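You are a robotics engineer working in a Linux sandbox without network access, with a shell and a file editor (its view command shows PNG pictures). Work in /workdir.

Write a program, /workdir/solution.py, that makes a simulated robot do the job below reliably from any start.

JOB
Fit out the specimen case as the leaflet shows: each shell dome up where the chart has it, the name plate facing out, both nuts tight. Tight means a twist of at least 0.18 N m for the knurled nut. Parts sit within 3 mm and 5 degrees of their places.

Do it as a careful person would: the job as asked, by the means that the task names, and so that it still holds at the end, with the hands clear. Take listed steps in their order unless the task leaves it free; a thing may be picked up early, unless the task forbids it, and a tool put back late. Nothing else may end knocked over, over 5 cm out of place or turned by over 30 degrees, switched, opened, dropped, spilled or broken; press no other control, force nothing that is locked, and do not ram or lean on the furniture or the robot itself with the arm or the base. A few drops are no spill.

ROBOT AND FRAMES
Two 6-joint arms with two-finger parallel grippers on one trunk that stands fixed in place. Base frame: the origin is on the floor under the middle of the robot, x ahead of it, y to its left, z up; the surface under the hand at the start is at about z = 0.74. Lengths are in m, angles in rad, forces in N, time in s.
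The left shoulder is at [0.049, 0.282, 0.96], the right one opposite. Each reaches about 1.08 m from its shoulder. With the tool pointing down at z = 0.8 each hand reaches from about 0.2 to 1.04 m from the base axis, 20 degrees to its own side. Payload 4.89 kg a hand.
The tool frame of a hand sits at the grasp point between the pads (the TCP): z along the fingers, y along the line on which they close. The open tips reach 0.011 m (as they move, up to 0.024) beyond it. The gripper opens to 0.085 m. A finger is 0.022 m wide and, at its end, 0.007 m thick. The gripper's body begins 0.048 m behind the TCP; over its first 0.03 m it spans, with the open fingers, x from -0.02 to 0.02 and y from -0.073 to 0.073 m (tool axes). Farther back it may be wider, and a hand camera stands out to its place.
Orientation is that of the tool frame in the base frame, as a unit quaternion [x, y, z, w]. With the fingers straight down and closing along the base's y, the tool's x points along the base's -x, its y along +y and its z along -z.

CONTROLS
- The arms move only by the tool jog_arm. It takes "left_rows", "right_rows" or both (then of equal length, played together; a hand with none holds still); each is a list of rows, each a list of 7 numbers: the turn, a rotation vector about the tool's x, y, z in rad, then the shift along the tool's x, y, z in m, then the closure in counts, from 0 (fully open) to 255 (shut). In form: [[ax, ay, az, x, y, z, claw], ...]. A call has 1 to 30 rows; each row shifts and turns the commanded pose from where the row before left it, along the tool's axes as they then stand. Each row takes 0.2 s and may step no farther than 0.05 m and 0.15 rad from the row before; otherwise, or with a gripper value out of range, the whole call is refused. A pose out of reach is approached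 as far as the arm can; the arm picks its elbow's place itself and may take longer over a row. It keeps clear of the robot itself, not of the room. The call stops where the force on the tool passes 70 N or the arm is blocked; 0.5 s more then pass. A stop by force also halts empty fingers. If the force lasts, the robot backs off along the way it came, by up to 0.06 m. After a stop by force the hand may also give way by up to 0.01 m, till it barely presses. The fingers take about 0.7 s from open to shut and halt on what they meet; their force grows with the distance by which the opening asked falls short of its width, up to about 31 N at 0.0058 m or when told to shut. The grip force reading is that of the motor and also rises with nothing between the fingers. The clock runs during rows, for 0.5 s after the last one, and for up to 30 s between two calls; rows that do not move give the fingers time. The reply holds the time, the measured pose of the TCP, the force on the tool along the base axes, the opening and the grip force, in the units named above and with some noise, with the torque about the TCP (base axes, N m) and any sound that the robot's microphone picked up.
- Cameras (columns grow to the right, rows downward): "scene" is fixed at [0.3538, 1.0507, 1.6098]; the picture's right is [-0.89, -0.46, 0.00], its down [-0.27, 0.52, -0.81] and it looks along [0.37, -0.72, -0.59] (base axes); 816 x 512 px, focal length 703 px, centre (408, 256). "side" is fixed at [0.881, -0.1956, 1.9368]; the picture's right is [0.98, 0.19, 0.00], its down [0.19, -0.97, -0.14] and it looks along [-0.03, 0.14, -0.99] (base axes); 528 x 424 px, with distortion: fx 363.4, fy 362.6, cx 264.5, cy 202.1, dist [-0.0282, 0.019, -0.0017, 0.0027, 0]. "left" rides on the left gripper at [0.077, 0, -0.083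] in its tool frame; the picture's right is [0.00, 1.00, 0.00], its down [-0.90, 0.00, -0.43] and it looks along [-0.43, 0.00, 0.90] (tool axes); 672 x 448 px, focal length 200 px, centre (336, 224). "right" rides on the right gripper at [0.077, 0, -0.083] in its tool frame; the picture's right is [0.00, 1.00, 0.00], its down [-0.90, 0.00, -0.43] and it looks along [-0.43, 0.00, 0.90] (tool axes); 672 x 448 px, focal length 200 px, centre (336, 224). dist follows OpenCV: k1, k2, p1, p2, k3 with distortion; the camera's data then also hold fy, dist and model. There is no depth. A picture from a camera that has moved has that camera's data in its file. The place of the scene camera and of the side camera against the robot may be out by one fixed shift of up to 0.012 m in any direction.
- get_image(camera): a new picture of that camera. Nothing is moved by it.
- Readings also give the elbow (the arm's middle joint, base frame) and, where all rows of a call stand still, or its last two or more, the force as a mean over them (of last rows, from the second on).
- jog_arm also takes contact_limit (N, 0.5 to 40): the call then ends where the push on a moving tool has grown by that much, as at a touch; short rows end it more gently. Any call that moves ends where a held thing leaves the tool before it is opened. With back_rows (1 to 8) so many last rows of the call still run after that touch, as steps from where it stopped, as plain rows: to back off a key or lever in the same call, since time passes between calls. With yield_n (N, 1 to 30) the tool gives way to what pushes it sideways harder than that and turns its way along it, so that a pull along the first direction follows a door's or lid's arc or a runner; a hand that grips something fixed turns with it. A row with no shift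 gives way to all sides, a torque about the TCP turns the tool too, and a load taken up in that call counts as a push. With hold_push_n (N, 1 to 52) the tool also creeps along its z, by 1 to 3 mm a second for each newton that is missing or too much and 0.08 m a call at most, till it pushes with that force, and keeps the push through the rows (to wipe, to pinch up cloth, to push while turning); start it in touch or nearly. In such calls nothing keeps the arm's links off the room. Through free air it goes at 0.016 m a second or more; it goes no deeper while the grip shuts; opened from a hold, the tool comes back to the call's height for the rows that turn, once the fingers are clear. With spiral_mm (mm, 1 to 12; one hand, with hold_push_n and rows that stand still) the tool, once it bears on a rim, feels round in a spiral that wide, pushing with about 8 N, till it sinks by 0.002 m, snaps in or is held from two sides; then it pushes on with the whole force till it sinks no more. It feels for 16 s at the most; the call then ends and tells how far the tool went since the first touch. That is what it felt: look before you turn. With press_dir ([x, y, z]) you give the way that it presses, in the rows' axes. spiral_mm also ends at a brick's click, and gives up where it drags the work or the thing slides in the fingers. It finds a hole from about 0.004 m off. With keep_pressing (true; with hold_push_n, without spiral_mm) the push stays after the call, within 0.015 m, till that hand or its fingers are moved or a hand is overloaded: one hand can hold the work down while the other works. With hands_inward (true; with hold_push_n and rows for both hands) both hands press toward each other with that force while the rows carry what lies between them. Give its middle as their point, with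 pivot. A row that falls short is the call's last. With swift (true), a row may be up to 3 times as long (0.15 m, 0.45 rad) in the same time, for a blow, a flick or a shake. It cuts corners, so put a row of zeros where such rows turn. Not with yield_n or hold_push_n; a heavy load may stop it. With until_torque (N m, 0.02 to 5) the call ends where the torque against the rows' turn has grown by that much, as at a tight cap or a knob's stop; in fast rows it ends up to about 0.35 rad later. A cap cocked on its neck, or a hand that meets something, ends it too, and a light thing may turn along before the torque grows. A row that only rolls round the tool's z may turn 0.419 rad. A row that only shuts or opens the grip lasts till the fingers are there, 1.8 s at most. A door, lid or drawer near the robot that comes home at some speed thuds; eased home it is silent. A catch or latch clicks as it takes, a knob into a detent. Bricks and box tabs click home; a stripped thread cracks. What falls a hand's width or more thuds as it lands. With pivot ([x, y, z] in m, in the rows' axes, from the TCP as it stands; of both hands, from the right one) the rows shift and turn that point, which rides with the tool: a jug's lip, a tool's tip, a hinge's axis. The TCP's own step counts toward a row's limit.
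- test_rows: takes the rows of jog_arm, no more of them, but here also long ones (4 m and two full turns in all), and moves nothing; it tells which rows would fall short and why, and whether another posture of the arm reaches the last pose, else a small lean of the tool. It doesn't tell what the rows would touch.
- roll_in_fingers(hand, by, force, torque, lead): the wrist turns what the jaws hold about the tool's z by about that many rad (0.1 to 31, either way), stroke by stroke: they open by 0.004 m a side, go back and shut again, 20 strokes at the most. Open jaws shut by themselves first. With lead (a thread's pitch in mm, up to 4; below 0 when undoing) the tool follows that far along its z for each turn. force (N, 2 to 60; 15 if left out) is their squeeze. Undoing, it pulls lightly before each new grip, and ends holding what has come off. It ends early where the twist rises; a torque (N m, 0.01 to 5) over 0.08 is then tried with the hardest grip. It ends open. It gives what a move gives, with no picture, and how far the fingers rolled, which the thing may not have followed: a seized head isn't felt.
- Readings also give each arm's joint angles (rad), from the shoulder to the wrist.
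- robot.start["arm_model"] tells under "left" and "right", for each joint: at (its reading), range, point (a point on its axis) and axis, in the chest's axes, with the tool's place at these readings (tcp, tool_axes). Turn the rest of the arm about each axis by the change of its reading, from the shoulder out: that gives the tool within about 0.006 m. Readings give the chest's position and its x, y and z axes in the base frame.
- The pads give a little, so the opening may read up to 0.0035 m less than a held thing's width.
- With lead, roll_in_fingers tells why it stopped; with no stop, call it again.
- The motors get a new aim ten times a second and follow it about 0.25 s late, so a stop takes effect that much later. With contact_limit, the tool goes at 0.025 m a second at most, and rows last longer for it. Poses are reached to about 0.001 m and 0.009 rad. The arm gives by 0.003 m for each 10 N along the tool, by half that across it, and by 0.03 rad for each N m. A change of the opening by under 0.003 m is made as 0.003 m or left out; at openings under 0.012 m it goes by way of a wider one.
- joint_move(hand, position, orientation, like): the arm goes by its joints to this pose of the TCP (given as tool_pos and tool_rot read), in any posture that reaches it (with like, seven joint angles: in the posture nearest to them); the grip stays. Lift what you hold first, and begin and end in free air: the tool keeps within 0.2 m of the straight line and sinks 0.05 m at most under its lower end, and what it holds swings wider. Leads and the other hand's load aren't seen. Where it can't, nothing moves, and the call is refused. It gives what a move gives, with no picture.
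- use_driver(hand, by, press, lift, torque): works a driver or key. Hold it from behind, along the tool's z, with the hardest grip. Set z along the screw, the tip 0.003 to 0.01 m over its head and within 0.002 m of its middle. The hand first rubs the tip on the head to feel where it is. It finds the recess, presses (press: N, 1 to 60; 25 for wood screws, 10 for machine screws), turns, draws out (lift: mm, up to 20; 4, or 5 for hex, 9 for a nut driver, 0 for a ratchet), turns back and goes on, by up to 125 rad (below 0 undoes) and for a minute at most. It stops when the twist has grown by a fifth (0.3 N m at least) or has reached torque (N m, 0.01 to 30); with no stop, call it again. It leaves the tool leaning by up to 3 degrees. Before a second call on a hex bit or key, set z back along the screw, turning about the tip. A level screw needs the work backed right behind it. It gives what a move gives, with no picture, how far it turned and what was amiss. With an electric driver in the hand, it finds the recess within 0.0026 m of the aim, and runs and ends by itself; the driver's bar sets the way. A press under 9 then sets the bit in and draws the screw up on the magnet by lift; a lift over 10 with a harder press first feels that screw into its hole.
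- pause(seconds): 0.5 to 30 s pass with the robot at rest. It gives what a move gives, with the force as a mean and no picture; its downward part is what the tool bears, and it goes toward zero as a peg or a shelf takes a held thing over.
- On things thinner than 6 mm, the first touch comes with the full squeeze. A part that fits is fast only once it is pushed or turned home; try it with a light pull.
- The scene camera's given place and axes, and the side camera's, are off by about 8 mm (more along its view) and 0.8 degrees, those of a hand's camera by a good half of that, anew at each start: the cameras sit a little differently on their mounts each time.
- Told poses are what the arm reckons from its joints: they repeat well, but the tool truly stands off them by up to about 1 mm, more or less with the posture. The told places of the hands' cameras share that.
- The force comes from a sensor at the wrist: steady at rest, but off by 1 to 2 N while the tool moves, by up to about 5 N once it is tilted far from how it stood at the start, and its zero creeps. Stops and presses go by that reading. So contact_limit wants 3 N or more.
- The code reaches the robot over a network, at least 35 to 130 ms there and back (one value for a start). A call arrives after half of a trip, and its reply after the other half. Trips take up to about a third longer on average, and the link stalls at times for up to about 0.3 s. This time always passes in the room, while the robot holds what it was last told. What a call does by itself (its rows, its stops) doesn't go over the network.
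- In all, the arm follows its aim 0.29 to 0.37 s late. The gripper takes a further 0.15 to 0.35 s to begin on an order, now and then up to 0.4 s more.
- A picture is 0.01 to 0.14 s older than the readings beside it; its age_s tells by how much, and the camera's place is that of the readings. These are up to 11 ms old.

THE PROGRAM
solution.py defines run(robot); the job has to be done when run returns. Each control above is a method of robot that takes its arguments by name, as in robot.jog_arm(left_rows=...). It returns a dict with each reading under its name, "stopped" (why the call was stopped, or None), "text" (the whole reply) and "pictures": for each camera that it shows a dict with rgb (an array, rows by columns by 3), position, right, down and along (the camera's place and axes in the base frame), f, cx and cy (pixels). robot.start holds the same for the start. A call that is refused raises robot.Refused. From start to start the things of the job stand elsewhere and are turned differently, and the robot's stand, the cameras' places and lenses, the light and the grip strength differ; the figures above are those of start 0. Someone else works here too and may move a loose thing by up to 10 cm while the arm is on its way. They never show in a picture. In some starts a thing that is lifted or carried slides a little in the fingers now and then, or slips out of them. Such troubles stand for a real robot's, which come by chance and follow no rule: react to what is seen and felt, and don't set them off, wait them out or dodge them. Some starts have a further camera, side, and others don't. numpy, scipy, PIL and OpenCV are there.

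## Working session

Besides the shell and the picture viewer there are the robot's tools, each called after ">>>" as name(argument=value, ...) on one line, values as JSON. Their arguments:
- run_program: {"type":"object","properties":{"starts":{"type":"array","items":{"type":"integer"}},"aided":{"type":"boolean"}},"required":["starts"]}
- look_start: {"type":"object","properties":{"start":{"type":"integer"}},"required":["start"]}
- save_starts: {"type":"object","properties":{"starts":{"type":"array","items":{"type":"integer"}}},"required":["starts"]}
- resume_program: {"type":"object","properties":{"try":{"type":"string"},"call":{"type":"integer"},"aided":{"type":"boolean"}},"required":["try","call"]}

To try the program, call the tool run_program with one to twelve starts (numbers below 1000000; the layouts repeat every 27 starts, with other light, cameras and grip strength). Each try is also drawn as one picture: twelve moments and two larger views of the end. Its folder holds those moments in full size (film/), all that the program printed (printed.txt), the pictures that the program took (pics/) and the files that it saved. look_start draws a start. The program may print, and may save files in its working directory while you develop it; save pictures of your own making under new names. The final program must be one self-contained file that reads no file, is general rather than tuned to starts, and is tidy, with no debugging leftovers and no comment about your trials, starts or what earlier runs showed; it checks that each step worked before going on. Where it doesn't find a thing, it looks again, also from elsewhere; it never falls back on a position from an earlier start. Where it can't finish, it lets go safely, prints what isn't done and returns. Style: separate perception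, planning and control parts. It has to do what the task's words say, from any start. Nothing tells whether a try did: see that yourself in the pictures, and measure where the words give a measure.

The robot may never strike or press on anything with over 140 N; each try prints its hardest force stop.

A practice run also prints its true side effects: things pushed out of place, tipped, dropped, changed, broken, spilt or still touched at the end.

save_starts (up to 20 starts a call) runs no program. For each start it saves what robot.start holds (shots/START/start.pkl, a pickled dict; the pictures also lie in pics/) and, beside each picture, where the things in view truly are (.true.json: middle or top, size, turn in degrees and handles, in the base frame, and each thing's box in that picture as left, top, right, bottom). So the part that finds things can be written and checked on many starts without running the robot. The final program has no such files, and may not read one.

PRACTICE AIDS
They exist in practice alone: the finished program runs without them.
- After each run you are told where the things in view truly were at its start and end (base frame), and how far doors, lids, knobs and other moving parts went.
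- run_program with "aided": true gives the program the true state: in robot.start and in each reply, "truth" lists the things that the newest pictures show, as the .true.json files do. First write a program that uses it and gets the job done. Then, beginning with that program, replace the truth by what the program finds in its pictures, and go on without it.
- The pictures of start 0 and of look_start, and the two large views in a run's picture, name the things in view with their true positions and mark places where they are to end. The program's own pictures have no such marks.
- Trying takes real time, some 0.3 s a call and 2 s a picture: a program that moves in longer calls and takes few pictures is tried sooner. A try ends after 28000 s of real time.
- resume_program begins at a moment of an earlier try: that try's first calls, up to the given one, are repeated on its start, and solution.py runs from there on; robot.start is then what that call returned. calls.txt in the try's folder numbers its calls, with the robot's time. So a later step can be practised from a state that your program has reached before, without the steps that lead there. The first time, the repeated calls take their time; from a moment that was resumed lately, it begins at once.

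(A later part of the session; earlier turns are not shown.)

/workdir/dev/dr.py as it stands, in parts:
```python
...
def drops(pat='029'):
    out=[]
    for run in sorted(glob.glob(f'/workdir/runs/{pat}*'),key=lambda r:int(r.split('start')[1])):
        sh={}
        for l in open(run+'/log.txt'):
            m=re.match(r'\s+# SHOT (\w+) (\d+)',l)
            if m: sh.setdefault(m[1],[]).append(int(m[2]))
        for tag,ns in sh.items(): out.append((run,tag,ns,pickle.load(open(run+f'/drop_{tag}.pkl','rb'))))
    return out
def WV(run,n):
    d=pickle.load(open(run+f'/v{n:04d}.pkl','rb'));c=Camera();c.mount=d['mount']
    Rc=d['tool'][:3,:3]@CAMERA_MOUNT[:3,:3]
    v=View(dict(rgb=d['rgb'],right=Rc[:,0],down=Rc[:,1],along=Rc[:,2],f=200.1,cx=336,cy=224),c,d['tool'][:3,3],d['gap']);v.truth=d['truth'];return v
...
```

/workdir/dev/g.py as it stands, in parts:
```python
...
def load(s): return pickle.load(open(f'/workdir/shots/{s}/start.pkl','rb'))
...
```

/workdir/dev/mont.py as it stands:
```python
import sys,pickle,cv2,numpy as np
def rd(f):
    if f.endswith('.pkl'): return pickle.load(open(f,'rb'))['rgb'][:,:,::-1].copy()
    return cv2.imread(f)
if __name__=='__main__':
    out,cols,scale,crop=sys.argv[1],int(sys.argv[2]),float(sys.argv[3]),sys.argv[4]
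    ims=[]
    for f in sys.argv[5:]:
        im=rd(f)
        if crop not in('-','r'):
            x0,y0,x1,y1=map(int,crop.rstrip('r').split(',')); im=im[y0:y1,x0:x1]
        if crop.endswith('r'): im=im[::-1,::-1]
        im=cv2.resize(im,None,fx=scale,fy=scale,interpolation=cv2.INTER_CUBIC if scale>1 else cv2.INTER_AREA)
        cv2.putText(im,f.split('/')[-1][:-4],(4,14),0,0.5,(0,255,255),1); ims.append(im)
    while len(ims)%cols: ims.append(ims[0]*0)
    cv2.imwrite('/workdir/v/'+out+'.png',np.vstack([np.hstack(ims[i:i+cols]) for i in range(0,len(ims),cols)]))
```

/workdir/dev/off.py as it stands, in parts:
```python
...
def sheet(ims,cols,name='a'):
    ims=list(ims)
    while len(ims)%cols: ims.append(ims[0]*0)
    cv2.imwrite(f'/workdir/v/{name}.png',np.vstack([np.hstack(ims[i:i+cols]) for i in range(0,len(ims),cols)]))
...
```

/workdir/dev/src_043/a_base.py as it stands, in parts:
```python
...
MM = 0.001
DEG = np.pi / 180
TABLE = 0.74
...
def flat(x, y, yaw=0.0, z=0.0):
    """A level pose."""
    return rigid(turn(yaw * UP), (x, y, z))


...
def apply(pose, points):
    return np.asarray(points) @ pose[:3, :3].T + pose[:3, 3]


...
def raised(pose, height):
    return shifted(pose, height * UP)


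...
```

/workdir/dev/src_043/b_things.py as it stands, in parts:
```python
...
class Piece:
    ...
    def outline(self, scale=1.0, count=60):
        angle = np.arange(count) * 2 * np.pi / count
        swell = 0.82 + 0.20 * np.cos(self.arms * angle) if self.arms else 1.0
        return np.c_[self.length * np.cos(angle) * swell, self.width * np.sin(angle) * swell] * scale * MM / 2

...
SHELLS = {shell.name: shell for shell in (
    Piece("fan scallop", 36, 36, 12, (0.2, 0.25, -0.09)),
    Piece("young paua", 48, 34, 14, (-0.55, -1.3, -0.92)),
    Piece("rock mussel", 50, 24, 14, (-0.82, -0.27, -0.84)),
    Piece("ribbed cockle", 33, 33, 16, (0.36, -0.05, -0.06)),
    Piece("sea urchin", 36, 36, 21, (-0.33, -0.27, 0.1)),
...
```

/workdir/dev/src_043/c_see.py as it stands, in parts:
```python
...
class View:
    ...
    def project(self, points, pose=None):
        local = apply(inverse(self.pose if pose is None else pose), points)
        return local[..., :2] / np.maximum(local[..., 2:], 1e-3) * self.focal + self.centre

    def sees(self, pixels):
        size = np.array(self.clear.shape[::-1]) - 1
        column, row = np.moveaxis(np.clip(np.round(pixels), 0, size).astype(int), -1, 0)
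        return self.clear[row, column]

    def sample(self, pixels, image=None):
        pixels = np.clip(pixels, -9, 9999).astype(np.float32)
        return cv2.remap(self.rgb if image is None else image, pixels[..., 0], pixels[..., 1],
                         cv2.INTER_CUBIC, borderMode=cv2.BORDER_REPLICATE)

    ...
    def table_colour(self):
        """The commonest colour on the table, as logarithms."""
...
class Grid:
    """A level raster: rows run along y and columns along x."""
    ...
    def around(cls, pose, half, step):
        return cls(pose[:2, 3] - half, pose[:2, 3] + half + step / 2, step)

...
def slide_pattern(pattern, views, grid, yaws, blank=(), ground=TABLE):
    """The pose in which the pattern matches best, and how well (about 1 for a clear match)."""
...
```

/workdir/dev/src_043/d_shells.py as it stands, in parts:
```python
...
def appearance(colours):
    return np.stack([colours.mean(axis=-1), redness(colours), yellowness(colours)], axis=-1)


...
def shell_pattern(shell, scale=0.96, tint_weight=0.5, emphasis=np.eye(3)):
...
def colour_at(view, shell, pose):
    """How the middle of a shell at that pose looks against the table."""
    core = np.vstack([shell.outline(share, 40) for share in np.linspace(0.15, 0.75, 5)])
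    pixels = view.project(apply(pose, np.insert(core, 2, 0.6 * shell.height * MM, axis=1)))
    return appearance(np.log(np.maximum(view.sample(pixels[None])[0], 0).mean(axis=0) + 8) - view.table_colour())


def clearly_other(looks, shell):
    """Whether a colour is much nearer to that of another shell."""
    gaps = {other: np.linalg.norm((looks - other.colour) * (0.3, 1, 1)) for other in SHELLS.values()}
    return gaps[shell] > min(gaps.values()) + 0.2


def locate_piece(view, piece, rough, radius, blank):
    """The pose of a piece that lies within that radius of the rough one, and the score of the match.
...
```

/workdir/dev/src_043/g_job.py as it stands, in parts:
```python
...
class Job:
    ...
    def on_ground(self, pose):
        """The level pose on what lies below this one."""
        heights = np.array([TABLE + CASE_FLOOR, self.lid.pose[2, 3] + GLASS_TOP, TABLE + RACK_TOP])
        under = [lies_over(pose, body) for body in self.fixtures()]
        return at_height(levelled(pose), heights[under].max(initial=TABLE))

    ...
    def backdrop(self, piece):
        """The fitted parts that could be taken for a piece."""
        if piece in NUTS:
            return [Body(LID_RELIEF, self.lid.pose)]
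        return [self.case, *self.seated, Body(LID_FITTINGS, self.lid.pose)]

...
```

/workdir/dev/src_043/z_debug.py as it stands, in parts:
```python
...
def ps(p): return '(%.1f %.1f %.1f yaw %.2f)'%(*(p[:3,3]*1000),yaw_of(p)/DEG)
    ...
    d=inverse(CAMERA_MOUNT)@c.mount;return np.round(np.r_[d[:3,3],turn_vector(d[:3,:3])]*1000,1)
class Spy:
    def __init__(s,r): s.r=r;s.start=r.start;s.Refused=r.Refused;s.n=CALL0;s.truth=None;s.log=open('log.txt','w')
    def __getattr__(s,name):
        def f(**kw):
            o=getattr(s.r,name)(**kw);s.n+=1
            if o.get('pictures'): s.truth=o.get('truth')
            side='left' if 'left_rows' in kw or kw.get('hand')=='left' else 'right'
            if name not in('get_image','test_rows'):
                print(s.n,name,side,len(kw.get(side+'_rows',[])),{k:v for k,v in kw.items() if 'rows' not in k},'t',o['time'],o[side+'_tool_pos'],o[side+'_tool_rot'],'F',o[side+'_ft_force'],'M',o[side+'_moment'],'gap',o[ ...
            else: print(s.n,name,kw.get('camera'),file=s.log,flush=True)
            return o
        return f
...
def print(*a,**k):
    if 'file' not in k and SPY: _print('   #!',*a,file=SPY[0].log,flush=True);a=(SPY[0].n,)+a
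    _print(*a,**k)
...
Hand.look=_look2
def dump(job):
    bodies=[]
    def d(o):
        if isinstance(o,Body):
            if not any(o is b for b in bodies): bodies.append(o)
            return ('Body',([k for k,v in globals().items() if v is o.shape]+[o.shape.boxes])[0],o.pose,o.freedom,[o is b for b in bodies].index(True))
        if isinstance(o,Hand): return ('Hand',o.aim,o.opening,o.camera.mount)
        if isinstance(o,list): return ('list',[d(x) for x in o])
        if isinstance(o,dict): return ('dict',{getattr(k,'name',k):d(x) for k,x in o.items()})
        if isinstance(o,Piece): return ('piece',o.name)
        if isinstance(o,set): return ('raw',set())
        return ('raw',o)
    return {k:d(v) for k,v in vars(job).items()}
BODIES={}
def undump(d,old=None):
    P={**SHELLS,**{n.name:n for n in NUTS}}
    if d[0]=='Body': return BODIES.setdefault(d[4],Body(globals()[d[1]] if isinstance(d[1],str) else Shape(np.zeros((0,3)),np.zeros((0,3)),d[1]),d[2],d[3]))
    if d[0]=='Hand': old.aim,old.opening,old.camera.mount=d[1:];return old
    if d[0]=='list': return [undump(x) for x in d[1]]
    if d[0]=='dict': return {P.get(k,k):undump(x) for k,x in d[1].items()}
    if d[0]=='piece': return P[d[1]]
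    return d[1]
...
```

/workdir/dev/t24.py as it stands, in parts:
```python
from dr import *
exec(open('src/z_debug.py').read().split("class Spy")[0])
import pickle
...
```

View /workdir/v/a.png

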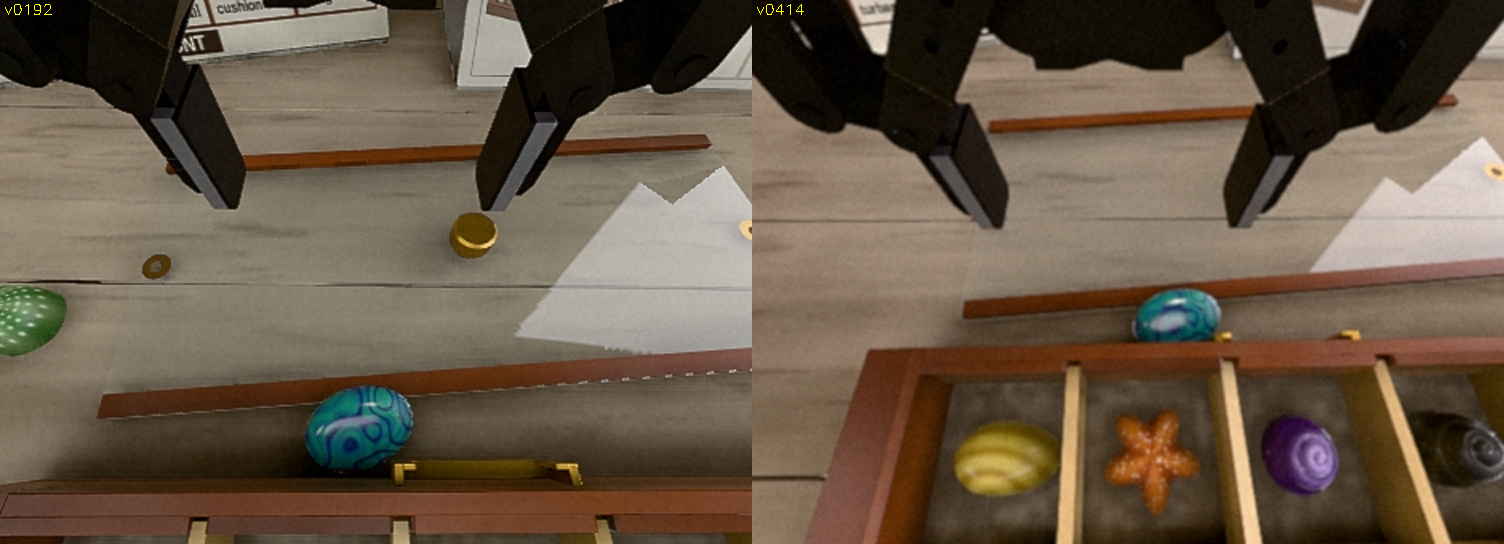

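```bash
cd /workdir/dev; sed -n 200,260p src/c_see.py; cat > t275.py <<'E'
from dr import *
exec(open('src/z_debug.py').read().split('def dump(job)')[0].split('class Spy')[0])
src=open('src/z_debug.py').read()
exec('BODIES={}\n'+src[src.index('def undump'):src.index('def _cp')])
run='/workdir/runs/044_start275'
n,st=pickle.load(open(run+'/state_placing_the_wedge_clam.pkl','rb'))
class H: pass
job=Job.__new__(Job)
for k,d in st.items():
    if d[0]!='Hand': setattr(job,k,undump(d))
piece=SHELLS['young paua']
v=WV(run,414)
rough=job.on_ground(job.pieces[piece].pose);print(ps(rough),job.fallen)
for name,blank in (('all',job.backdrop(piece)),('nolid',job.backdrop(piece)[:-1]),('none',[])):
  for rim in (rough,raised(rough,.65*.014)):
    wide=Grid.around(rim,.052,1.2*MM)
    pose,score=slide_pattern(shell_pattern(piece),[v],wide,np.arange(0,180,6)*DEG,blank,rim[2,3])
    looks=colour_at(v,piece,pose)
    print(name,ps(pose),round(score,2),looks.round(2),clearly_other(looks,piece),'|',[ (ps(a),round(b,2)) for a,b in [locate_piece(v,piece,rim,.02,blank)]])
E
python3 t275.py
```

```text
            best = (float(score[cell]), flat(*grid.place(*cell), yaw, ground))
    return best[1], best[0]


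def find_pattern(pattern, views, yaw, blank=()):
    """Searches the whole table for a thing that is turned by about that yaw."""
    table = Grid((0.5, -0.8), (1.15, 0.6), 4 * MM)
    pose, _ = slide_pattern(pattern, views, table, yaw + np.arange(-36, 37, 2) * DEG, blank)
    near = Grid.around(pose, 0.27, 1.5 * MM)
    return slide_pattern(pattern, views, near, yaw_of(pose) + np.arange(-2, 2.1, 0.5) * DEG, blank)


# ---- Finding things exactly: their edges are fitted to the edges in the pictures.


@dataclass(eq=False)
class Body:
    """A shape at a pose; `freedom` holds how far a fit may move it, in its own frame."""
    shape: Shape
    pose: np.ndarray
    freedom: np.ndarray = field(default_factory=lambda: np.zeros(6))
    support: float = 0.0
    seen: int = 0


def hidden_behind(points, eye, bodies, inset=0.4 * MM):
    hidden = np.zeros(len(points), bool)
    for body in bodies:
        local = apply(inverse(body.pose), points)
        ray = apply(inverse(body.pose), eye) - local + 1e-12
        for low, high in body.shape.boxes:
            first, second = (low + inset - local) / ray, (high - inset - local) / ray
            enter, leave = np.minimum(first, second).max(axis=1), np.maximum(first, second).min(axis=1)
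            hidden |= (enter < leave) & (leave > 0) & (enter < 1)
    return hidden


def measure_edges(view, body, bodies, reach):
    """For each visible edge point: its index, the edge found across it, the normal and a weight."""
    points = apply(body.pose, body.shape.points)
    pixels = view.project(points)
    along = view.project(points + body.shape.tangents @ body.pose[:3, :3].T * 1e-4) - pixels
    along /= np.linalg.norm(along, axis=1, keepdims=True) + 1e-12
    index = np.flatnonzero(view.sees(pixels) & ~hidden_behind(points, view.pose[:3, 3], bodies))
    if not len(index):
        return index, np.zeros((0, 2)), np.zeros((0, 2)), np.zeros(0)
    pixels, along = pixels[index], along[index]
    normal = np.c_[-along[:, 1], along[:, 0]]
    offsets = np.arange(-reach - 1, reach + 1.01, 0.25)
    profile = sum(view.sample(pixels[:, None] + offsets[:, None] * normal[:, None] + k * along[:, None])
                  for k in (-1, 0, 1)) / 3
    change = profile[:, 6:] - profile[:, :-6]
    strength, offsets = np.linalg.norm(change, axis=2), offsets[4:-4]
    before, middle, after = strength[:, :-2], strength[:, 1:-1], strength[:, 2:]
    merit = np.sqrt(middle) * (middle >= before) * (middle > after) * np.exp(-0.5 * (offsets / reach) ** 2)
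    pick = (np.arange(len(index)), merit.argmax(axis=1))
    before, middle, after = before[pick], middle[pick], after[pick]
    offset = offsets[pick[1]] + 0.125 * (before - after) / np.minimum(before - 2 * middle + after, -1e-6)
    weight = np.clip(middle / 50, 0, 1) * (middle > 8) * (merit[pick] > 0)
    brighter = np.where(change[:, 1:-1][pick].sum(axis=1) > 0, 1, -1)
    return index, pixels + np.clip(offset, -reach, reach)[:, None] * normal, normal * brighter[:, None], weight
(816.1 -82.6 740.0 yaw 106.88) set()
all (812.1 -80.6 740.0 yaw 84.00) 0.32 [-0.4  -0.49 -0.45] True | [('(786.9 -60.2 740.0 yaw 90.00)', 0.0)]
all (815.7 -81.8 749.1 yaw 102.00) 0.84 [-0.28 -0.62 -0.54] True | [('(821.7 -116.6 749.1 yaw 90.00)', 0.0)]
nolid (820.5 -85.4 740.0 yaw 96.00) 0.88 [-0.24 -0.63 -0.54] True | [('(846.9 -115.4 740.0 yaw 78.00)', 0.0)]
nolid (815.7 -81.8 749.1 yaw 102.00) 0.84 [-0.28 -0.62 -0.54] True | [('(821.7 -116.6 749.1 yaw 90.00)', 0.0)]
none (819.3 -84.2 740.0 yaw 96.00) 1.16 [-0.27 -0.63 -0.55] True | [('(785.7 -117.8 740.0 yaw 150.00)', 0.0)]
none (815.7 -81.8 749.1 yaw 102.00) 1.11 [-0.28 -0.62 -0.54] True | [('(784.5 -116.6 749.1 yaw 138.00)', 0.0)]
```

```bash
cd /workdir/dev; ls -d ../runs/04* | wc -l; ls -d ../runs/0[34]* | sed 's/_start.*//' | sort | uniq -c; cat > colset.py <<'E'
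from dr import *
from multiprocessing import Pool
def one(f):
    run,n=os.path.dirname(f),int(f[-8:-4])
    try: v=WV(run,n)
    except Exception: return []
    out=[]
    if not v.truth: return out
    tc=None
    for t in v.truth:
        if t['name'] not in SHELLS: continue
        s=SHELLS[t['name']]
        if t['foot_top_z'][0]>0.756: continue
        P=flat(*t['centre'][:2],t['yaw']*DEG,t['foot_top_z'][0])
        eye=v.pose[:3,3]
        if np.hypot(*(eye[:2]-P[:2,3]))>0.09 or not 0.13<eye[2]-TABLE<0.23: continue
        core=np.vstack([s.outline(share,40) for share in np.linspace(.15,.75,5)])
        px=v.project(apply(P,np.insert(core,2,.6*s.height*MM,axis=1)))
        if not v.sees(px).all(): continue
        if tc is None: tc=v.table_colour()
        out.append((run,n,t['name'],t['tilt'],np.hypot(*(eye[:2]-P[:2,3])),P[2,3],np.maximum(v.sample(px[None])[0],0),tc))
    return out
if __name__=='__main__':
    fs=sorted(glob.glob('/workdir/runs/04[0-4]*/v0*.pkl')+glob.glob('/workdir/runs/03[5-9]*/v0*.pkl'))
    print(len(fs))
    with Pool(4) as p: r=sum(p.map(one,fs,20),[])
    print(len(r));pickle.dump(r,open('colset.pkl','wb'))
E
nproc; time python3 colset.py
```

```text
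28
      8 ../runs/030
      6 ../runs/031
     12 ../runs/032
      4 ../runs/033
      4 ../runs/034
     12 ../runs/035
     12 ../runs/036
     12 ../runs/037
     12 ../runs/038
     12 ../runs/039
      1 ../runs/040
     12 ../runs/041
      2 ../runs/042
      1 ../runs/043
     12 ../runs/044
2
8728
5902
real	0m15.607s
user	0m21.474s
sys	0m3.512s
```

```bash
cd /workdir/dev; cat > colev.py <<'E'
from dr import *
r=pickle.load(open('colset.pkl','rb'))
names=list(SHELLS);C=np.array([SHELLS[n].colour for n in names])
y=np.array([names.index(x[2]) for x in r])
print(len(set(x[0] for x in r)),'runs')
def feats(kind):
    if kind=='mean': return np.array([appearance(np.log(x[6].mean(0)+8)-x[7]) for x in r])
    if kind=='logmean': return np.array([appearance(np.log(x[6]+8).mean(0)-x[7]) for x in r])
    if kind=='median': return np.array([np.median(appearance(np.log(x[6]+8)-x[7]),axis=0) for x in r])
w=np.array((.3,1,1))
def gaps(L,lo,hi):
    Lw,Cw=L*w,C*w
    k=np.clip((Lw@Cw.T)/(Cw**2).sum(1),lo,hi)
    return np.linalg.norm(Lw[:,None]-k[...,None]*Cw,axis=2)
for kind in('mean','logmean','median'):
    L=feats(kind)
    if kind=='median':
        for i,n in enumerate(names): print(n,C[i],np.median(L[y==i],0).round(2),L[y==i].std(0).round(2),(y==i).sum())
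    for lo,hi in((1,1),(.75,1.25),(.6,1.3)):
        G=gaps(L,lo,hi);ex=G-G.min(1,keepdims=True);own=ex[np.arange(len(y)),y]
        s=f'{kind} {lo} '
        for th in(.1,.15,.2):
            other=(ex<=th);other[np.arange(len(y)),y]=False
            s+=f'| th {th} rej {(own>th).sum()} acc {other.sum()} '
        print(s,'max own',own.max().round(2),[ (names[y[i]][:9],r[i][0][-12:],r[i][1]) for i in np.argsort(-own)[:3]])
E
python3 colev.py
```

```text
68 runs
mean 1 | th 0.1 rej 465 acc 1593 | th 0.15 rej 415 acc 2252 | th 0.2 rej 358 acc 3616  max own 0.82 [('young pau', '035_start200', 877), ('young pau', '035_start210', 499), ('violet sn', '036_start214', 401)]
mean 0.75 | th 0.1 rej 330 acc 1298 | th 0.15 rej 283 acc 2287 | th 0.2 rej 229 acc 3737  max own 0.62 [('violet sn', '036_start214', 401), ('cushion s', '036_start218', 537), ('cushion s', '038_start245', 463)]
mean 0.6 | th 0.1 rej 248 acc 1207 | th 0.15 rej 165 acc 2501 | th 0.2 rej 81 acc 4638  max own 0.54 [('violet sn', '036_start214', 401), ('cushion s', '036_start218', 537), ('cushion s', '038_start245', 463)]
logmean 1 | th 0.1 rej 628 acc 1922 | th 0.15 rej 522 acc 2596 | th 0.2 rej 429 acc 3873  max own 1.22 [('violet sn', '036_start214', 401), ('violet sn', '036_start214', 403), ('young pau', '035_start200', 877)]
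logmean 0.75 | th 0.1 rej 447 acc 1846 | th 0.15 rej 325 acc 3003 | th 0.2 rej 240 acc 4518  max own 1.09 [('violet sn', '036_start214', 401), ('violet sn', '036_start214', 403), ('violet sn', '038_start268', 423)]
logmean 0.6 | th 0.1 rej 347 acc 1832 | th 0.15 rej 195 acc 3202 | th 0.2 rej 87 acc 5229  max own 1.01 [('violet sn', '036_start214', 401), ('violet sn', '036_start214', 403), ('violet sn', '038_start268', 423)]
fan scallop [ 0.2   0.25 -0.09] [-0.    0.3  -0.06] [0.17 0.06 0.03] 429
young paua [-0.55 -1.3  -0.92] [-0.58 -1.37 -0.93] [0.21 0.36 0.21] 719
rock mussel [-0.82 -0.27 -0.84] [-0.91 -0.21 -0.87] [0.26 0.1  0.22] 659
ribbed cockle [ 0.36 -0.05 -0.06] [ 0.28 -0.02 -0.02] [0.14 0.03 0.03] 716
sea urchin [-0.33 -0.27  0.1 ] [-0.15 -0.3   0.06] [0.12 0.03 0.04] 573
spotted cowrie [-0.7   0.21  0.38] [-0.73  0.3   0.52] [0.21 0.11 0.27] 538
turban snail [-1.25 -0.06 -0.02] [-1.12 -0.04 -0.03] [0.36 0.05 0.12] 763
violet snail [-0.42  0.27 -0.64] [-0.15  0.13 -0.48] [0.19 0.08 0.11] 714
cushion star [-0.38  0.42  0.8 ] [-0.4   0.45  0.92] [0.24 0.1  0.32] 790
wedge clam [ 0.   -0.02  0.62] [-0.37 -0.02  0.2 ] [0. 0. 0.] 1
median 1 | th 0.1 rej 598 acc 1653 | th 0.15 rej 544 acc 2260 | th 0.2 rej 480 acc 3432  max own 1.41 [('violet sn', '036_start214', 401), ('violet sn', '036_start214', 403), ('cushion s', '038_start245', 463)]
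median 0.75 | th 0.1 rej 474 acc 1406 | th 0.15 rej 384 acc 2325 | th 0.2 rej 282 acc 3711  max own 1.47 [('violet sn', '036_start214', 401), ('violet sn', '036_start214', 403), ('cushion s', '038_start245', 463)]
median 0.6 | th 0.1 rej 374 acc 1341 | th 0.15 rej 243 acc 2515 | th 0.2 rej 124 acc 4377  max own 1.42 [('violet sn', '036_start214', 401), ('violet sn', '036_start214', 403), ('cushion s', '038_start245', 463)]
```

```bash
cd /workdir/dev; cat >> colev.py <<'E'
print()
off=np.array([x[4] for x in r]);z=np.array([x[5] for x in r]);tilt=np.array([x[3] for x in r])
L=feats('mean');G=gaps(L,1,1);own=(G-G.min(1,keepdims=True))[np.arange(len(y)),y]
for a,b in((0,.015),(.015,.03),(.03,.06),(.06,.09)):
    m=(off>=a)&(off<b);print(a,b,m.sum(),(own[m]>.2).sum(),{names[k]:int(((own>.2)&m&(y==k)).sum()) for k in range(10) if ((own>.2)&m&(y==k)).sum()})
for i,n in enumerate(names):
    m=(y==i)&(off<.03)
    if m.sum(): print(n,C[i],np.median(L[m],0).round(2),L[m].std(0).round(2),m.sum(), np.quantile(L[m],.02,axis=0).round(2),np.quantile(L[m],.98,axis=0).round(2))
bad=np.flatnonzero((own>.2)&(off<.04));ims=[]
for i in bad[np.linspace(0,len(bad)-1,min(len(bad),32)).astype(int)]:
    v=WV(r[i][0],r[i][1]);t=[t for t in v.truth if t['name']==r[i][2]][0]
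    u=v.project(np.r_[t['centre'][:2],t['foot_top_z'][0]+.008])
    im=cv2.getRectSubPix(v.rgb[:,:,::-1].astype(np.uint8),(90,90),(float(u[0]),float(u[1])))[::-1,::-1]
    im=cv2.resize(np.ascontiguousarray(im),None,fx=2,fy=2,interpolation=cv2.INTER_CUBIC)
    cv2.putText(im,f'{r[i][0][-12:-9]} {r[i][0][-3:]} {r[i][1]} {own[i]:.2f}',(2,12),0,.45,(0,255,255),1);cv2.putText(im,str(L[i].round(2)),(2,174),0,.42,(0,255,255),1);ims.append(im)
sheet(ims,8)
E
python3 colev.py | tail -15
```

```text
median 0.6 | th 0.1 rej 374 acc 1341 | th 0.15 rej 243 acc 2515 | th 0.2 rej 124 acc 4377  max own 1.42 [('violet sn', '036_start214', 401), ('violet sn', '036_start214', 403), ('cushion s', '038_start245', 463)]

0 0.015 1725 0 {}
0.015 0.03 247 6 {'young paua': 1, 'rock mussel': 4, 'turban snail': 1}
0.03 0.06 1069 108 {'young paua': 8, 'rock mussel': 26, 'spotted cowrie': 25, 'turban snail': 5, 'violet snail': 38, 'cushion star': 6}
0.06 0.09 2861 244 {'young paua': 69, 'rock mussel': 1, 'spotted cowrie': 22, 'turban snail': 19, 'violet snail': 4, 'cushion star': 129}
fan scallop [ 0.2   0.25 -0.09] [-0.    0.3  -0.06] [0.14 0.04 0.03] 187 [-0.23  0.25 -0.12] [ 0.27  0.39 -0.01]
young paua [-0.55 -1.3  -0.92] [-0.42 -1.11 -0.82] [0.15 0.18 0.11] 279 [-0.78 -1.45 -1.01] [-0.17 -0.75 -0.61]
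rock mussel [-0.82 -0.27 -0.84] [-0.78 -0.22 -0.78] [0.18 0.07 0.14] 218 [-1.16 -0.38 -1.  ] [-0.42 -0.12 -0.33]
ribbed cockle [ 0.36 -0.05 -0.06] [ 0.34 -0.03 -0.03] [0.11 0.03 0.04] 246 [ 0.08 -0.07 -0.1 ] [0.48 0.01 0.01]
sea urchin [-0.33 -0.27  0.1 ] [-0.1  -0.31  0.05] [0.1  0.03 0.04] 181 [-0.35 -0.36 -0.01] [ 0.01 -0.26  0.11]
spotted cowrie [-0.7   0.21  0.38] [-0.44  0.19  0.29] [0.09 0.03 0.06] 215 [-0.65  0.14  0.16] [-0.29  0.25  0.43]
turban snail [-1.25 -0.06 -0.02] [-1.01 -0.04 -0.01] [0.14 0.04 0.08] 227 [-1.29 -0.14 -0.16] [-0.78  0.02  0.15]
violet snail [-0.42  0.27 -0.64] [-0.09  0.14 -0.49] [0.13 0.04 0.04] 193 [-0.44  0.09 -0.59] [ 0.06  0.22 -0.43]
cushion star [-0.38  0.42  0.8 ] [-0.42  0.44  0.84] [0.17 0.02 0.12] 226 [-0.81  0.4   0.66] [-0.16  0.49  1.14]
```

View /workdir/v/a.png

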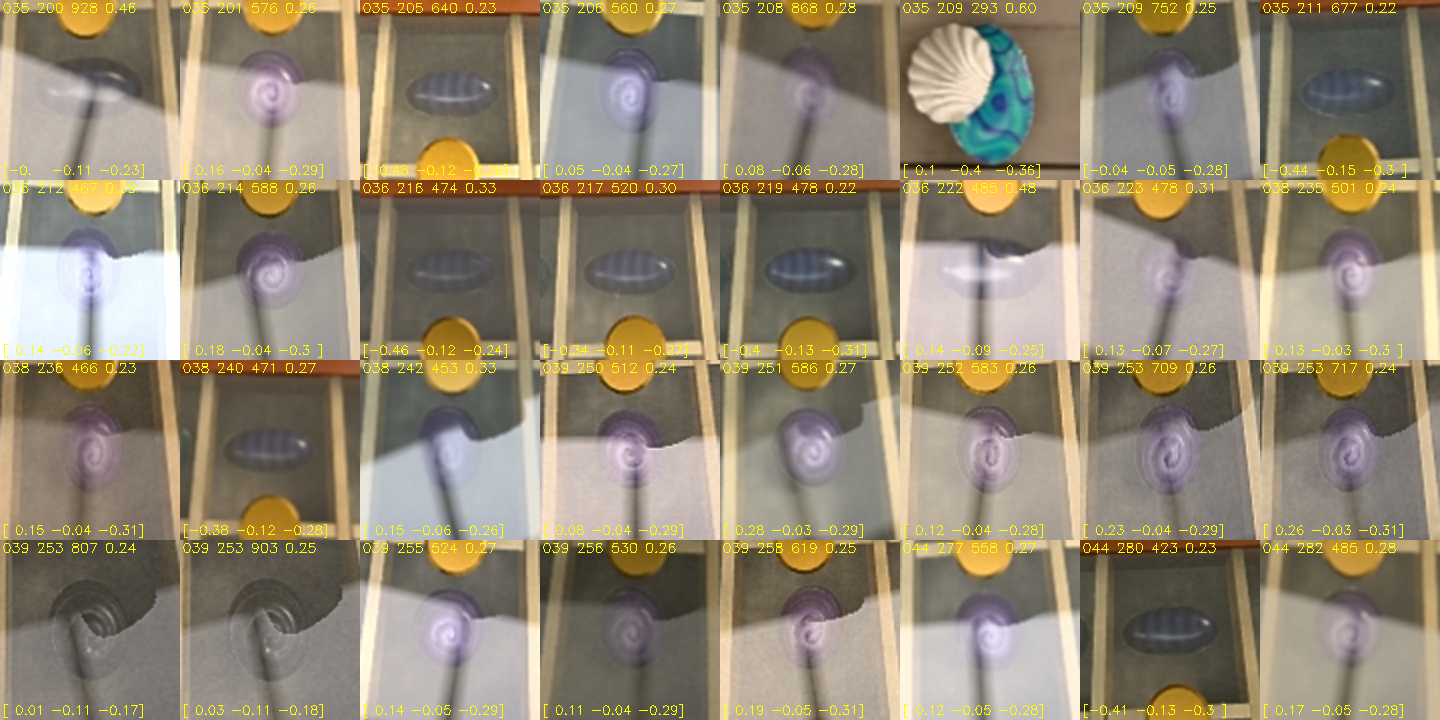

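```bash
cd /workdir/dev; cat > colev2.py <<'E'
from dr import *
r=pickle.load(open('colset.pkl','rb'))
names=list(SHELLS);C=np.array([SHELLS[n].colour for n in names])
# views before the lid stage, fingers open
import functools
@functools.lru_cache(None)
def lidcall(run):
    n=10**6;last=0
    for l in open(run+'/log.txt'):
        if l[0].isdigit(): last=int(l.split()[0])
        if 'DONE checking' in l: n=last
    return n
@functools.lru_cache(None)
def gap(run,n): return pickle.load(open(run+f'/v{n:04d}.pkl','rb'))['gap']
r=[x for x in r if x[1]<=lidcall(x[0]) and gap(x[0],x[1])>.08]
y=np.array([names.index(x[2]) for x in r]);off=np.array([x[4] for x in r]);print(len(r))
def feats(kind):
    if kind=='mean': return np.array([appearance(np.log(x[6].mean(0)+8)-x[7]) for x in r])
    if kind=='median': return np.array([appearance(np.log(np.median(x[6],axis=0)+8)-x[7]) for x in r])
w=np.array((.3,1,1))
def gaps(L,lo,hi,C):
    Lw,Cw=L*w,C*w
    k=np.clip((Lw@Cw.T)/(Cw**2).sum(1),lo,hi)
    return np.linalg.norm(Lw[:,None]-k[...,None]*Cw,axis=2)
for kind in('mean','median'):
    L=feats(kind)
    for lo,hi in((1,1),(.7,1.3),(.55,1.3),(.45,1.3)):
        G=gaps(L,lo,hi,C);ex=G-G.min(1,keepdims=True);own=ex[np.arange(len(y)),y]
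        for th in(.15,.2):
            other=(ex<=th);other[np.arange(len(y)),y]=False
            pairs={f'{names[a].split()[1]}->{names[b].split()[1]}':round(other[(y==a)&(off<.03),b].mean(),2) for a in range(9) for b in range(10) if other[(y==a)&(off<.03),b].mean()>.1}
            print(kind,lo,th,'rej',(own>th).sum(),{names[k].split()[1]:int(((own>th)&(y==k)).sum()) for k in range(10) if ((own>th)&(y==k)).sum()},pairs)
E
python3 colev2.py
```

```text
4376
mean 1 0.15 rej 9 {'paua': 9} {'paua->mussel': np.float64(0.11), 'snail->scallop': np.float64(0.12)}
mean 1 0.2 rej 6 {'paua': 6} {'paua->mussel': np.float64(0.13), 'cockle->scallop': np.float64(0.24), 'urchin->cockle': np.float64(0.42), 'cowrie->scallop': np.float64(0.14), 'snail->urchin': np.float64(0.33), 'snail->scallop': np.float64(0.38)}
mean 0.7 0.15 rej 2 {'paua': 2} {'cockle->scallop': np.float64(0.21)}
mean 0.7 0.2 rej 2 {'paua': 2} {'cockle->scallop': np.float64(0.49), 'cockle->urchin': np.float64(0.19), 'urchin->cockle': np.float64(0.41), 'cowrie->star': np.float64(0.28), 'cowrie->clam': np.float64(0.11), 'snail->urchin': np.float64(0.26), 'snail->cowrie': np.float64(0.13), 'snail->mussel': np.float64(0.1)}
mean 0.55 0.15 rej 0 {} {'cockle->scallop': np.float64(0.43), 'cowrie->star': np.float64(0.67), 'snail->cowrie': np.float64(0.11)}
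mean 0.55 0.2 rej 0 {} {'cockle->scallop': np.float64(0.78), 'cockle->urchin': np.float64(0.54), 'urchin->cockle': np.float64(0.42), 'cowrie->star': np.float64(0.9), 'cowrie->clam': np.float64(0.39), 'snail->urchin': np.float64(0.31), 'snail->cowrie': np.float64(0.2), 'snail->mussel': np.float64(0.33)}
mean 0.45 0.15 rej 0 {} {'cockle->scallop': np.float64(0.5), 'cockle->urchin': np.float64(0.41), 'cowrie->star': np.float64(0.98), 'snail->cowrie': np.float64(0.11), 'snail->mussel': np.float64(0.15)}
mean 0.45 0.2 rej 0 {} {'scallop->cowrie': np.float64(0.2), 'scallop->snail': np.float64(0.28), 'cockle->scallop': np.float64(0.96), 'cockle->urchin': np.float64(0.79), 'urchin->cockle': np.float64(0.44), 'urchin->snail': np.float64(0.26), 'cowrie->star': np.float64(0.98), 'cowrie->clam': np.float64(0.58), 'snail->urchin': np.float64(0.34), 'snail->cowrie': np.float64(0.23), 'snail->mussel': np.float64(0.41)}
median 1 0.15 rej 132 {'paua': 2, 'cowrie': 128, 'snail': 2} {'urchin->cockle': np.float64(0.11), 'cowrie->star': np.float64(0.62), 'snail->cowrie': np.float64(0.12)}
median 1 0.2 rej 107 {'paua': 2, 'cowrie': 105} {'cockle->scallop': np.float64(0.18), 'urchin->cockle': np.float64(0.37), 'cowrie->star': np.float64(0.69), 'cowrie->clam': np.float64(0.2), 'snail->urchin': np.float64(0.24), 'snail->cowrie': np.float64(0.15), 'snail->scallop': np.float64(0.36)}
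median 0.7 0.15 rej 87 {'paua': 1, 'cowrie': 84, 'snail': 2} {'cockle->scallop': np.float64(0.17), 'cowrie->star': np.float64(0.9), 'snail->cowrie': np.float64(0.16)}
median 0.7 0.2 rej 59 {'paua': 1, 'cowrie': 57, 'snail': 1} {'cockle->scallop': np.float64(0.5), 'cockle->urchin': np.float64(0.15), 'urchin->cockle': np.float64(0.37), 'cowrie->star': np.float64(0.97), 'snail->urchin': np.float64(0.28), 'snail->cowrie': np.float64(0.22), 'snail->mussel': np.float64(0.21)}
median 0.55 0.15 rej 86 {'cowrie': 84, 'snail': 2} {'cockle->scallop': np.float64(0.45), 'cowrie->star': np.float64(1.0), 'snail->cowrie': np.float64(0.2), 'snail->mussel': np.float64(0.21)}
median 0.55 0.2 rej 58 {'cowrie': 57, 'snail': 1} {'cockle->scallop': np.float64(0.71), 'cockle->urchin': np.float64(0.53), 'urchin->cockle': np.float64(0.37), 'cowrie->star': np.float64(1.0), 'snail->urchin': np.float64(0.32), 'snail->cowrie': np.float64(0.29), 'snail->mussel': np.float64(0.46)}
median 0.45 0.15 rej 86 {'cowrie': 84, 'snail': 2} {'cockle->scallop': np.float64(0.5), 'cockle->urchin': np.float64(0.37), 'cowrie->star': np.float64(1.0), 'snail->cowrie': np.float64(0.2), 'snail->mussel': np.float64(0.24)}
median 0.45 0.2 rej 58 {'cowrie': 57, 'snail': 1} {'scallop->cowrie': np.float64(0.1), 'scallop->snail': np.float64(0.16), 'cockle->scallop': np.float64(0.94), 'cockle->urchin': np.float64(0.69), 'urchin->cockle': np.float64(0.37), 'urchin->snail': np.float64(0.19), 'cowrie->star': np.float64(1.0), 'snail->mussel': np.float64(0.59), 'snail->urchin': np.float64(0.33), 'snail->cowrie': np.float64(0.31), 'snail->clam': np.float64(0.12)}
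```

```bash
cd /workdir/dev; sed -n 606,634p ../runs/044_start275/log.txt | grep -n "get_image" | cut -c1-60; sed -n 696,704p ../runs/044_start275/log.txt | cut -c1-120; ls ../runs/044_start275/v04[34]*; python3 mont.py a 3 0.9 r ../runs/044_start275/v0432.pkl ../runs/044_start275/v0436.pkl ../runs/044_start275/v0486.pkl
```

```text
8:419 get_image right
10:421 get_image right
12:423 get_image right
14:425 get_image right
17:428 get_image left
19:430 get_image left
21:432 get_image left
23:434 get_image left
26:436 get_image left
485 jog_arm left 18 {} t 980.3 [0.7479, 0.5342, 0.8212] [0.0, 1.0, 0.001, 0.0] F [0.5, -0.3, 0.3] M [0.03, 0.09, 0.0] ga
486 get_image left
   # sight young paua 0.02 (668.4 580.4 740.0 yaw 66.00) 0.00 in case (711.3 43.1 0.0 yaw -24.41) TRUE (47.9 -97.8 -1.0 
   # sight young paua 0.11 (679.3 608.1 740.0 yaw 77.28) 0.76 in case (738.9 32.1 0.0 yaw -13.13) TRUE (47.9 -97.8 -1.0 
487 jog_arm left 4 {} t 985.1 [0.7568, 0.6081, 0.8211] [0.0, 1.0, 0.001, 0.0] F [0.4, -0.2, 0.3] M [0.01, 0.05, -0.01] g
488 get_image left
   # sight young paua 0.02 (693.9 562.4 740.0 yaw 22.42) 0.37 in case (693.1 17.7 0.0 yaw -67.99) TRUE (47.9 -97.8 -1.0 
   # sight young paua 0.11 (693.9 562.4 740.0 yaw 22.42) 0.67 in case (693.1 17.7 0.0 yaw -67.99) TRUE (47.9 -97.8 -1.0 
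489 jog_arm left 4 {} t 991.6 [0.7712, 0.562, 0.8213] [0.0, 1.0, 0.001, 0.0] F [0.4, -0.3, 0.5] M [0.01, 0.05, 0.0] gap 
../runs/044_start275/v0430.pkl
../runs/044_start275/v0432.pkl
../runs/044_start275/v0434.pkl
../runs/044_start275/v0436.pkl
../runs/044_start275/v0438.pkl
../runs/044_start275/v0440.pkl
../runs/044_start275/v0442.pkl
../runs/044_start275/v0447.pkl
../runs/044_start275/v0449.pkl
```

View /workdir/v/a.png

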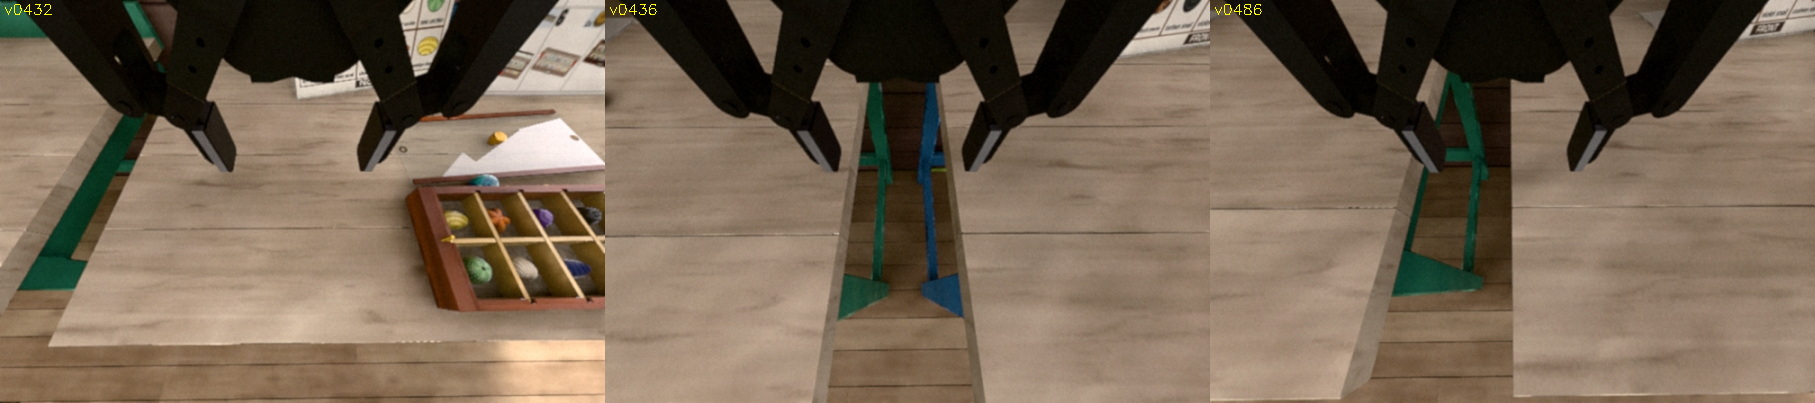

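```bash
cd /workdir/dev; cat ed.py; sed -n 1,30p src/a_base.py; cat src/f_ctl.py
```

```text
import glob
def sub(*pairs):
    """old,new,old,new... ; old may be (from,to). Finds the file by itself; reports and skips what fails."""
    for a,b in zip(pairs[::2],pairs[1::2]):
        key=a[0] if isinstance(a,tuple) else a
        hits=[(p,s) for p in glob.glob('/workdir/dev/src/*.py') for s in [open(p).read()] for _ in range(s.count(key))]
        if len(hits)!=1: print('SKIPPED',len(hits),repr(key[:90]));continue
        p,s=hits[0]
        if isinstance(a,tuple):
            i=s.index(a[0]);j=s.find(a[1],i) if a[1] else len(s)
            if j<0: print('SKIPPED no end',a);continue
            s=s[:i]+b+s[j:]
        else: s=s.replace(a,b)
        open(p,'w').write(s)
"""Fits out the specimen case: dividers, shells, name plate, lid and nuts.

Parts of this file: geometry, the things of the job, perception, planning, control, the job.
Lengths are in metres and poses are 4 x 4 matrices in the base frame unless said otherwise.
"""
from contextlib import suppress
from dataclasses import dataclass, field
from itertools import product
from operator import itemgetter

import cv2
import numpy as np
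from scipy import ndimage
from scipy.optimize import linear_sum_assignment
from scipy.spatial.transform import Rotation

# ======================================================================================
# Geometry
# ======================================================================================

MM = 0.001
DEG = np.pi / 180
TABLE = 0.74
UP = np.array([0.0, 0.0, 1.0])


def turn(vector):
    return Rotation.from_rotvec(vector).as_matrix()


# ======================================================================================
# Control
# ======================================================================================


class Trouble(Exception):
    """A step didn't work."""


class Hand:
    """One arm with its gripper and camera.

    Jogs are relative, so the commanded pose is tracked in `aim`. The body that the fingers hold is the `load`;
    its pose follows the hand until it is let go or lost.
    """

    DEAD_BAND = np.array([0.0007] * 3 + [0.006] * 3)

    def __init__(self, robot, side):
        self.robot, self.side, self.camera = robot, side, Camera()
        self.load = self.last_load = self.in_hand = None
        self._read(robot.start)
        self.aim, self.opening = self.pose, self.gap

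    def _read(self, reply):
        rotation = Rotation.from_quat(reply[f"{self.side}_tool_rot"]).as_matrix()
        self.pose = rigid(rotation, reply[f"{self.side}_tool_pos"])
        self.gap, self.squeeze = reply[f"{self.side}_finger_gap"], reply[f"{self.side}_finger_force"]
        self.joints = reply[f"{self.side}_joint angles"]
        if self.load:
            self.load.pose = self.pose @ self.in_hand
            if not self.pinching or "left the tool" in (reply["stopped"] or ""):
                self.load = None

    def _call(self, control, **arguments):
        """Returns why the call was stopped, or None."""
        try:
            reply = control(**arguments)
        except self.robot.Refused as refusal:
            raise Trouble(f"the robot refused: {refusal}") from refusal
        self._read(reply)
        return reply["stopped"]

    def offset_from(self, pose):
        """The measured pose less the given one: three shifts and three turns, in the base's axes."""
        return np.r_[self.pose[:3, 3] - pose[:3, 3], turn_vector(self.pose[:3, :3] @ pose[:3, :3].T)]

    def _jog(self, way, **options):
        """Plays a way that begins at the aim. Returns why it was stopped, or None."""
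        claw = int(np.clip(round((0.0853 - self.opening) / 0.000333), 0, 255))
        steps = [inverse(start) @ end for start, end in zip(way, way[1:])]
        rows = [[*map(float, turn_vector(step[:3, :3])), *map(float, step[:3, 3]), claw] for step in steps]
        stopped = self._call(self.robot.jog_arm, **{f"{self.side}_rows": rows}, **options)
        aim = way[-1]
        if stopped:
            passed = way_through(way, 0.0005)
            aim = min(passed, key=lambda pose: np.linalg.norm(self.offset_from(pose) * (1, 1, 1, 0.1, 0.1, 0.1)))
        offset = self.offset_from(aim)
        offset -= np.clip(offset, -self.DEAD_BAND, self.DEAD_BAND)
        self.aim = rigid(turn(offset[3:]) @ aim[:3, :3], aim[:3, 3] + offset[:3])
        return stopped

    def move(self, *poses, step=0.04, **options):
        """Goes through the poses in straight lines. Returns why it was stopped, or None."""
        way = way_through([self.aim, *poses], step)[1:]
        for first in range(0, len(way), 28):
            stopped = self._jog([self.aim] + way[first:first + 28], **options)
            if stopped:
                return stopped
        return None

    def go(self, *poses, step=0.04):
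        """A move through free air, which nothing should stop."""
        stopped = self.move(*poses, step=step)
        if stopped:
            raise Trouble(f"the {self.side} hand was {stopped}")

    def rise(self, height, step=0.04):
        self.go(raised(self.aim, height), step=step)

    def travel(self, pose, z=CLEAR_Z, step=0.04):
        self.go(*over_the_top(self.side, self.aim, pose, z), step=step)

    def tool_at(self, place):
        """The pose of the tool that brings its load to that place."""
        return place @ inverse(self.in_hand)

    def carry(self, end, way=None):
        """Takes the load along a way, or else above all that stands on the table, and feels its way down to the end."""
        self.check_hold()
        z = CARRY_Z + end[2, 3] - (end @ self.in_hand)[2, 3]
        self.go(*(way or over_the_top(self.side, self.aim, end, z)[:-1]), step=0.02)
        self.check_hold()
        if np.linalg.norm((end - self.aim)[:3, 3]) > 2 * MM and self.touch(end, 8, 0.005):
            self.rise(0.003)
        self.check_hold()

    def touch(self, pose, limit=4.0, step=0.0025):
        """Feels its way toward the pose. Returns how far short of it the hand ended."""
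        stopped = self.move(pose, step=step, contact_limit=limit)
        return float(np.linalg.norm(self.offset_from(pose)[:3])) if stopped else 0.0

    def set_opening(self, opening):
        self.opening = opening
        if self._jog([self.aim, self.aim]):
            self._jog([self.aim, self.aim])

    @property
    def pinching(self):
        return self.opening == 0 and self.gap > 1.5 * MM

    def grasp(self, body, least, most):
        """Shuts the fingers on a body, whose width between them has to lie within these bounds."""
        self.set_opening(0)
        if not least < self.gap < most:
            self.set_opening(min(self.gap + 0.008, OPEN))
            raise Trouble(f"the {self.side} hand missed its grip")
        self.load = self.last_load = body
        self.in_hand = inverse(self.pose) @ body.pose

    def check_hold(self):
        if not self.load:
            raise Trouble(f"the {self.side} hand lost what it held")

    def load_is_at(self, pose):
        """Corrects the grip by what was seen or felt."""
        self.check_hold()
        self.load.pose, self.in_hand = pose, inverse(self.pose) @ pose

    def screw(self, angle, lead, torque):
        """Turns what the jaws hold, stroke by stroke, and ends open. Returns whether the twist stopped it."""
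        self.load = None
        stopped = self._call(self.robot.roll_in_fingers, hand=self.side, by=angle, lead=lead, torque=torque)
        self.aim, self.opening = self.pose, self.gap
        return any(word in (stopped or "") for word in ("torque", "too hard"))

    def unwind(self):
        """Rolls the upright tool back to yaw 0, the way round that the wrist allows."""
        shares = np.linspace(0, 1, 15) * (self.joints[0] - self.joints[-1])
        self._jog([self.aim @ flat(0, 0, share) for share in shares])

    def look(self):
        picture = self.robot.get_image(camera=self.side)["pictures"][self.side]
        return View(picture, self.camera, self.pose[:3, 3], self.gap)
```

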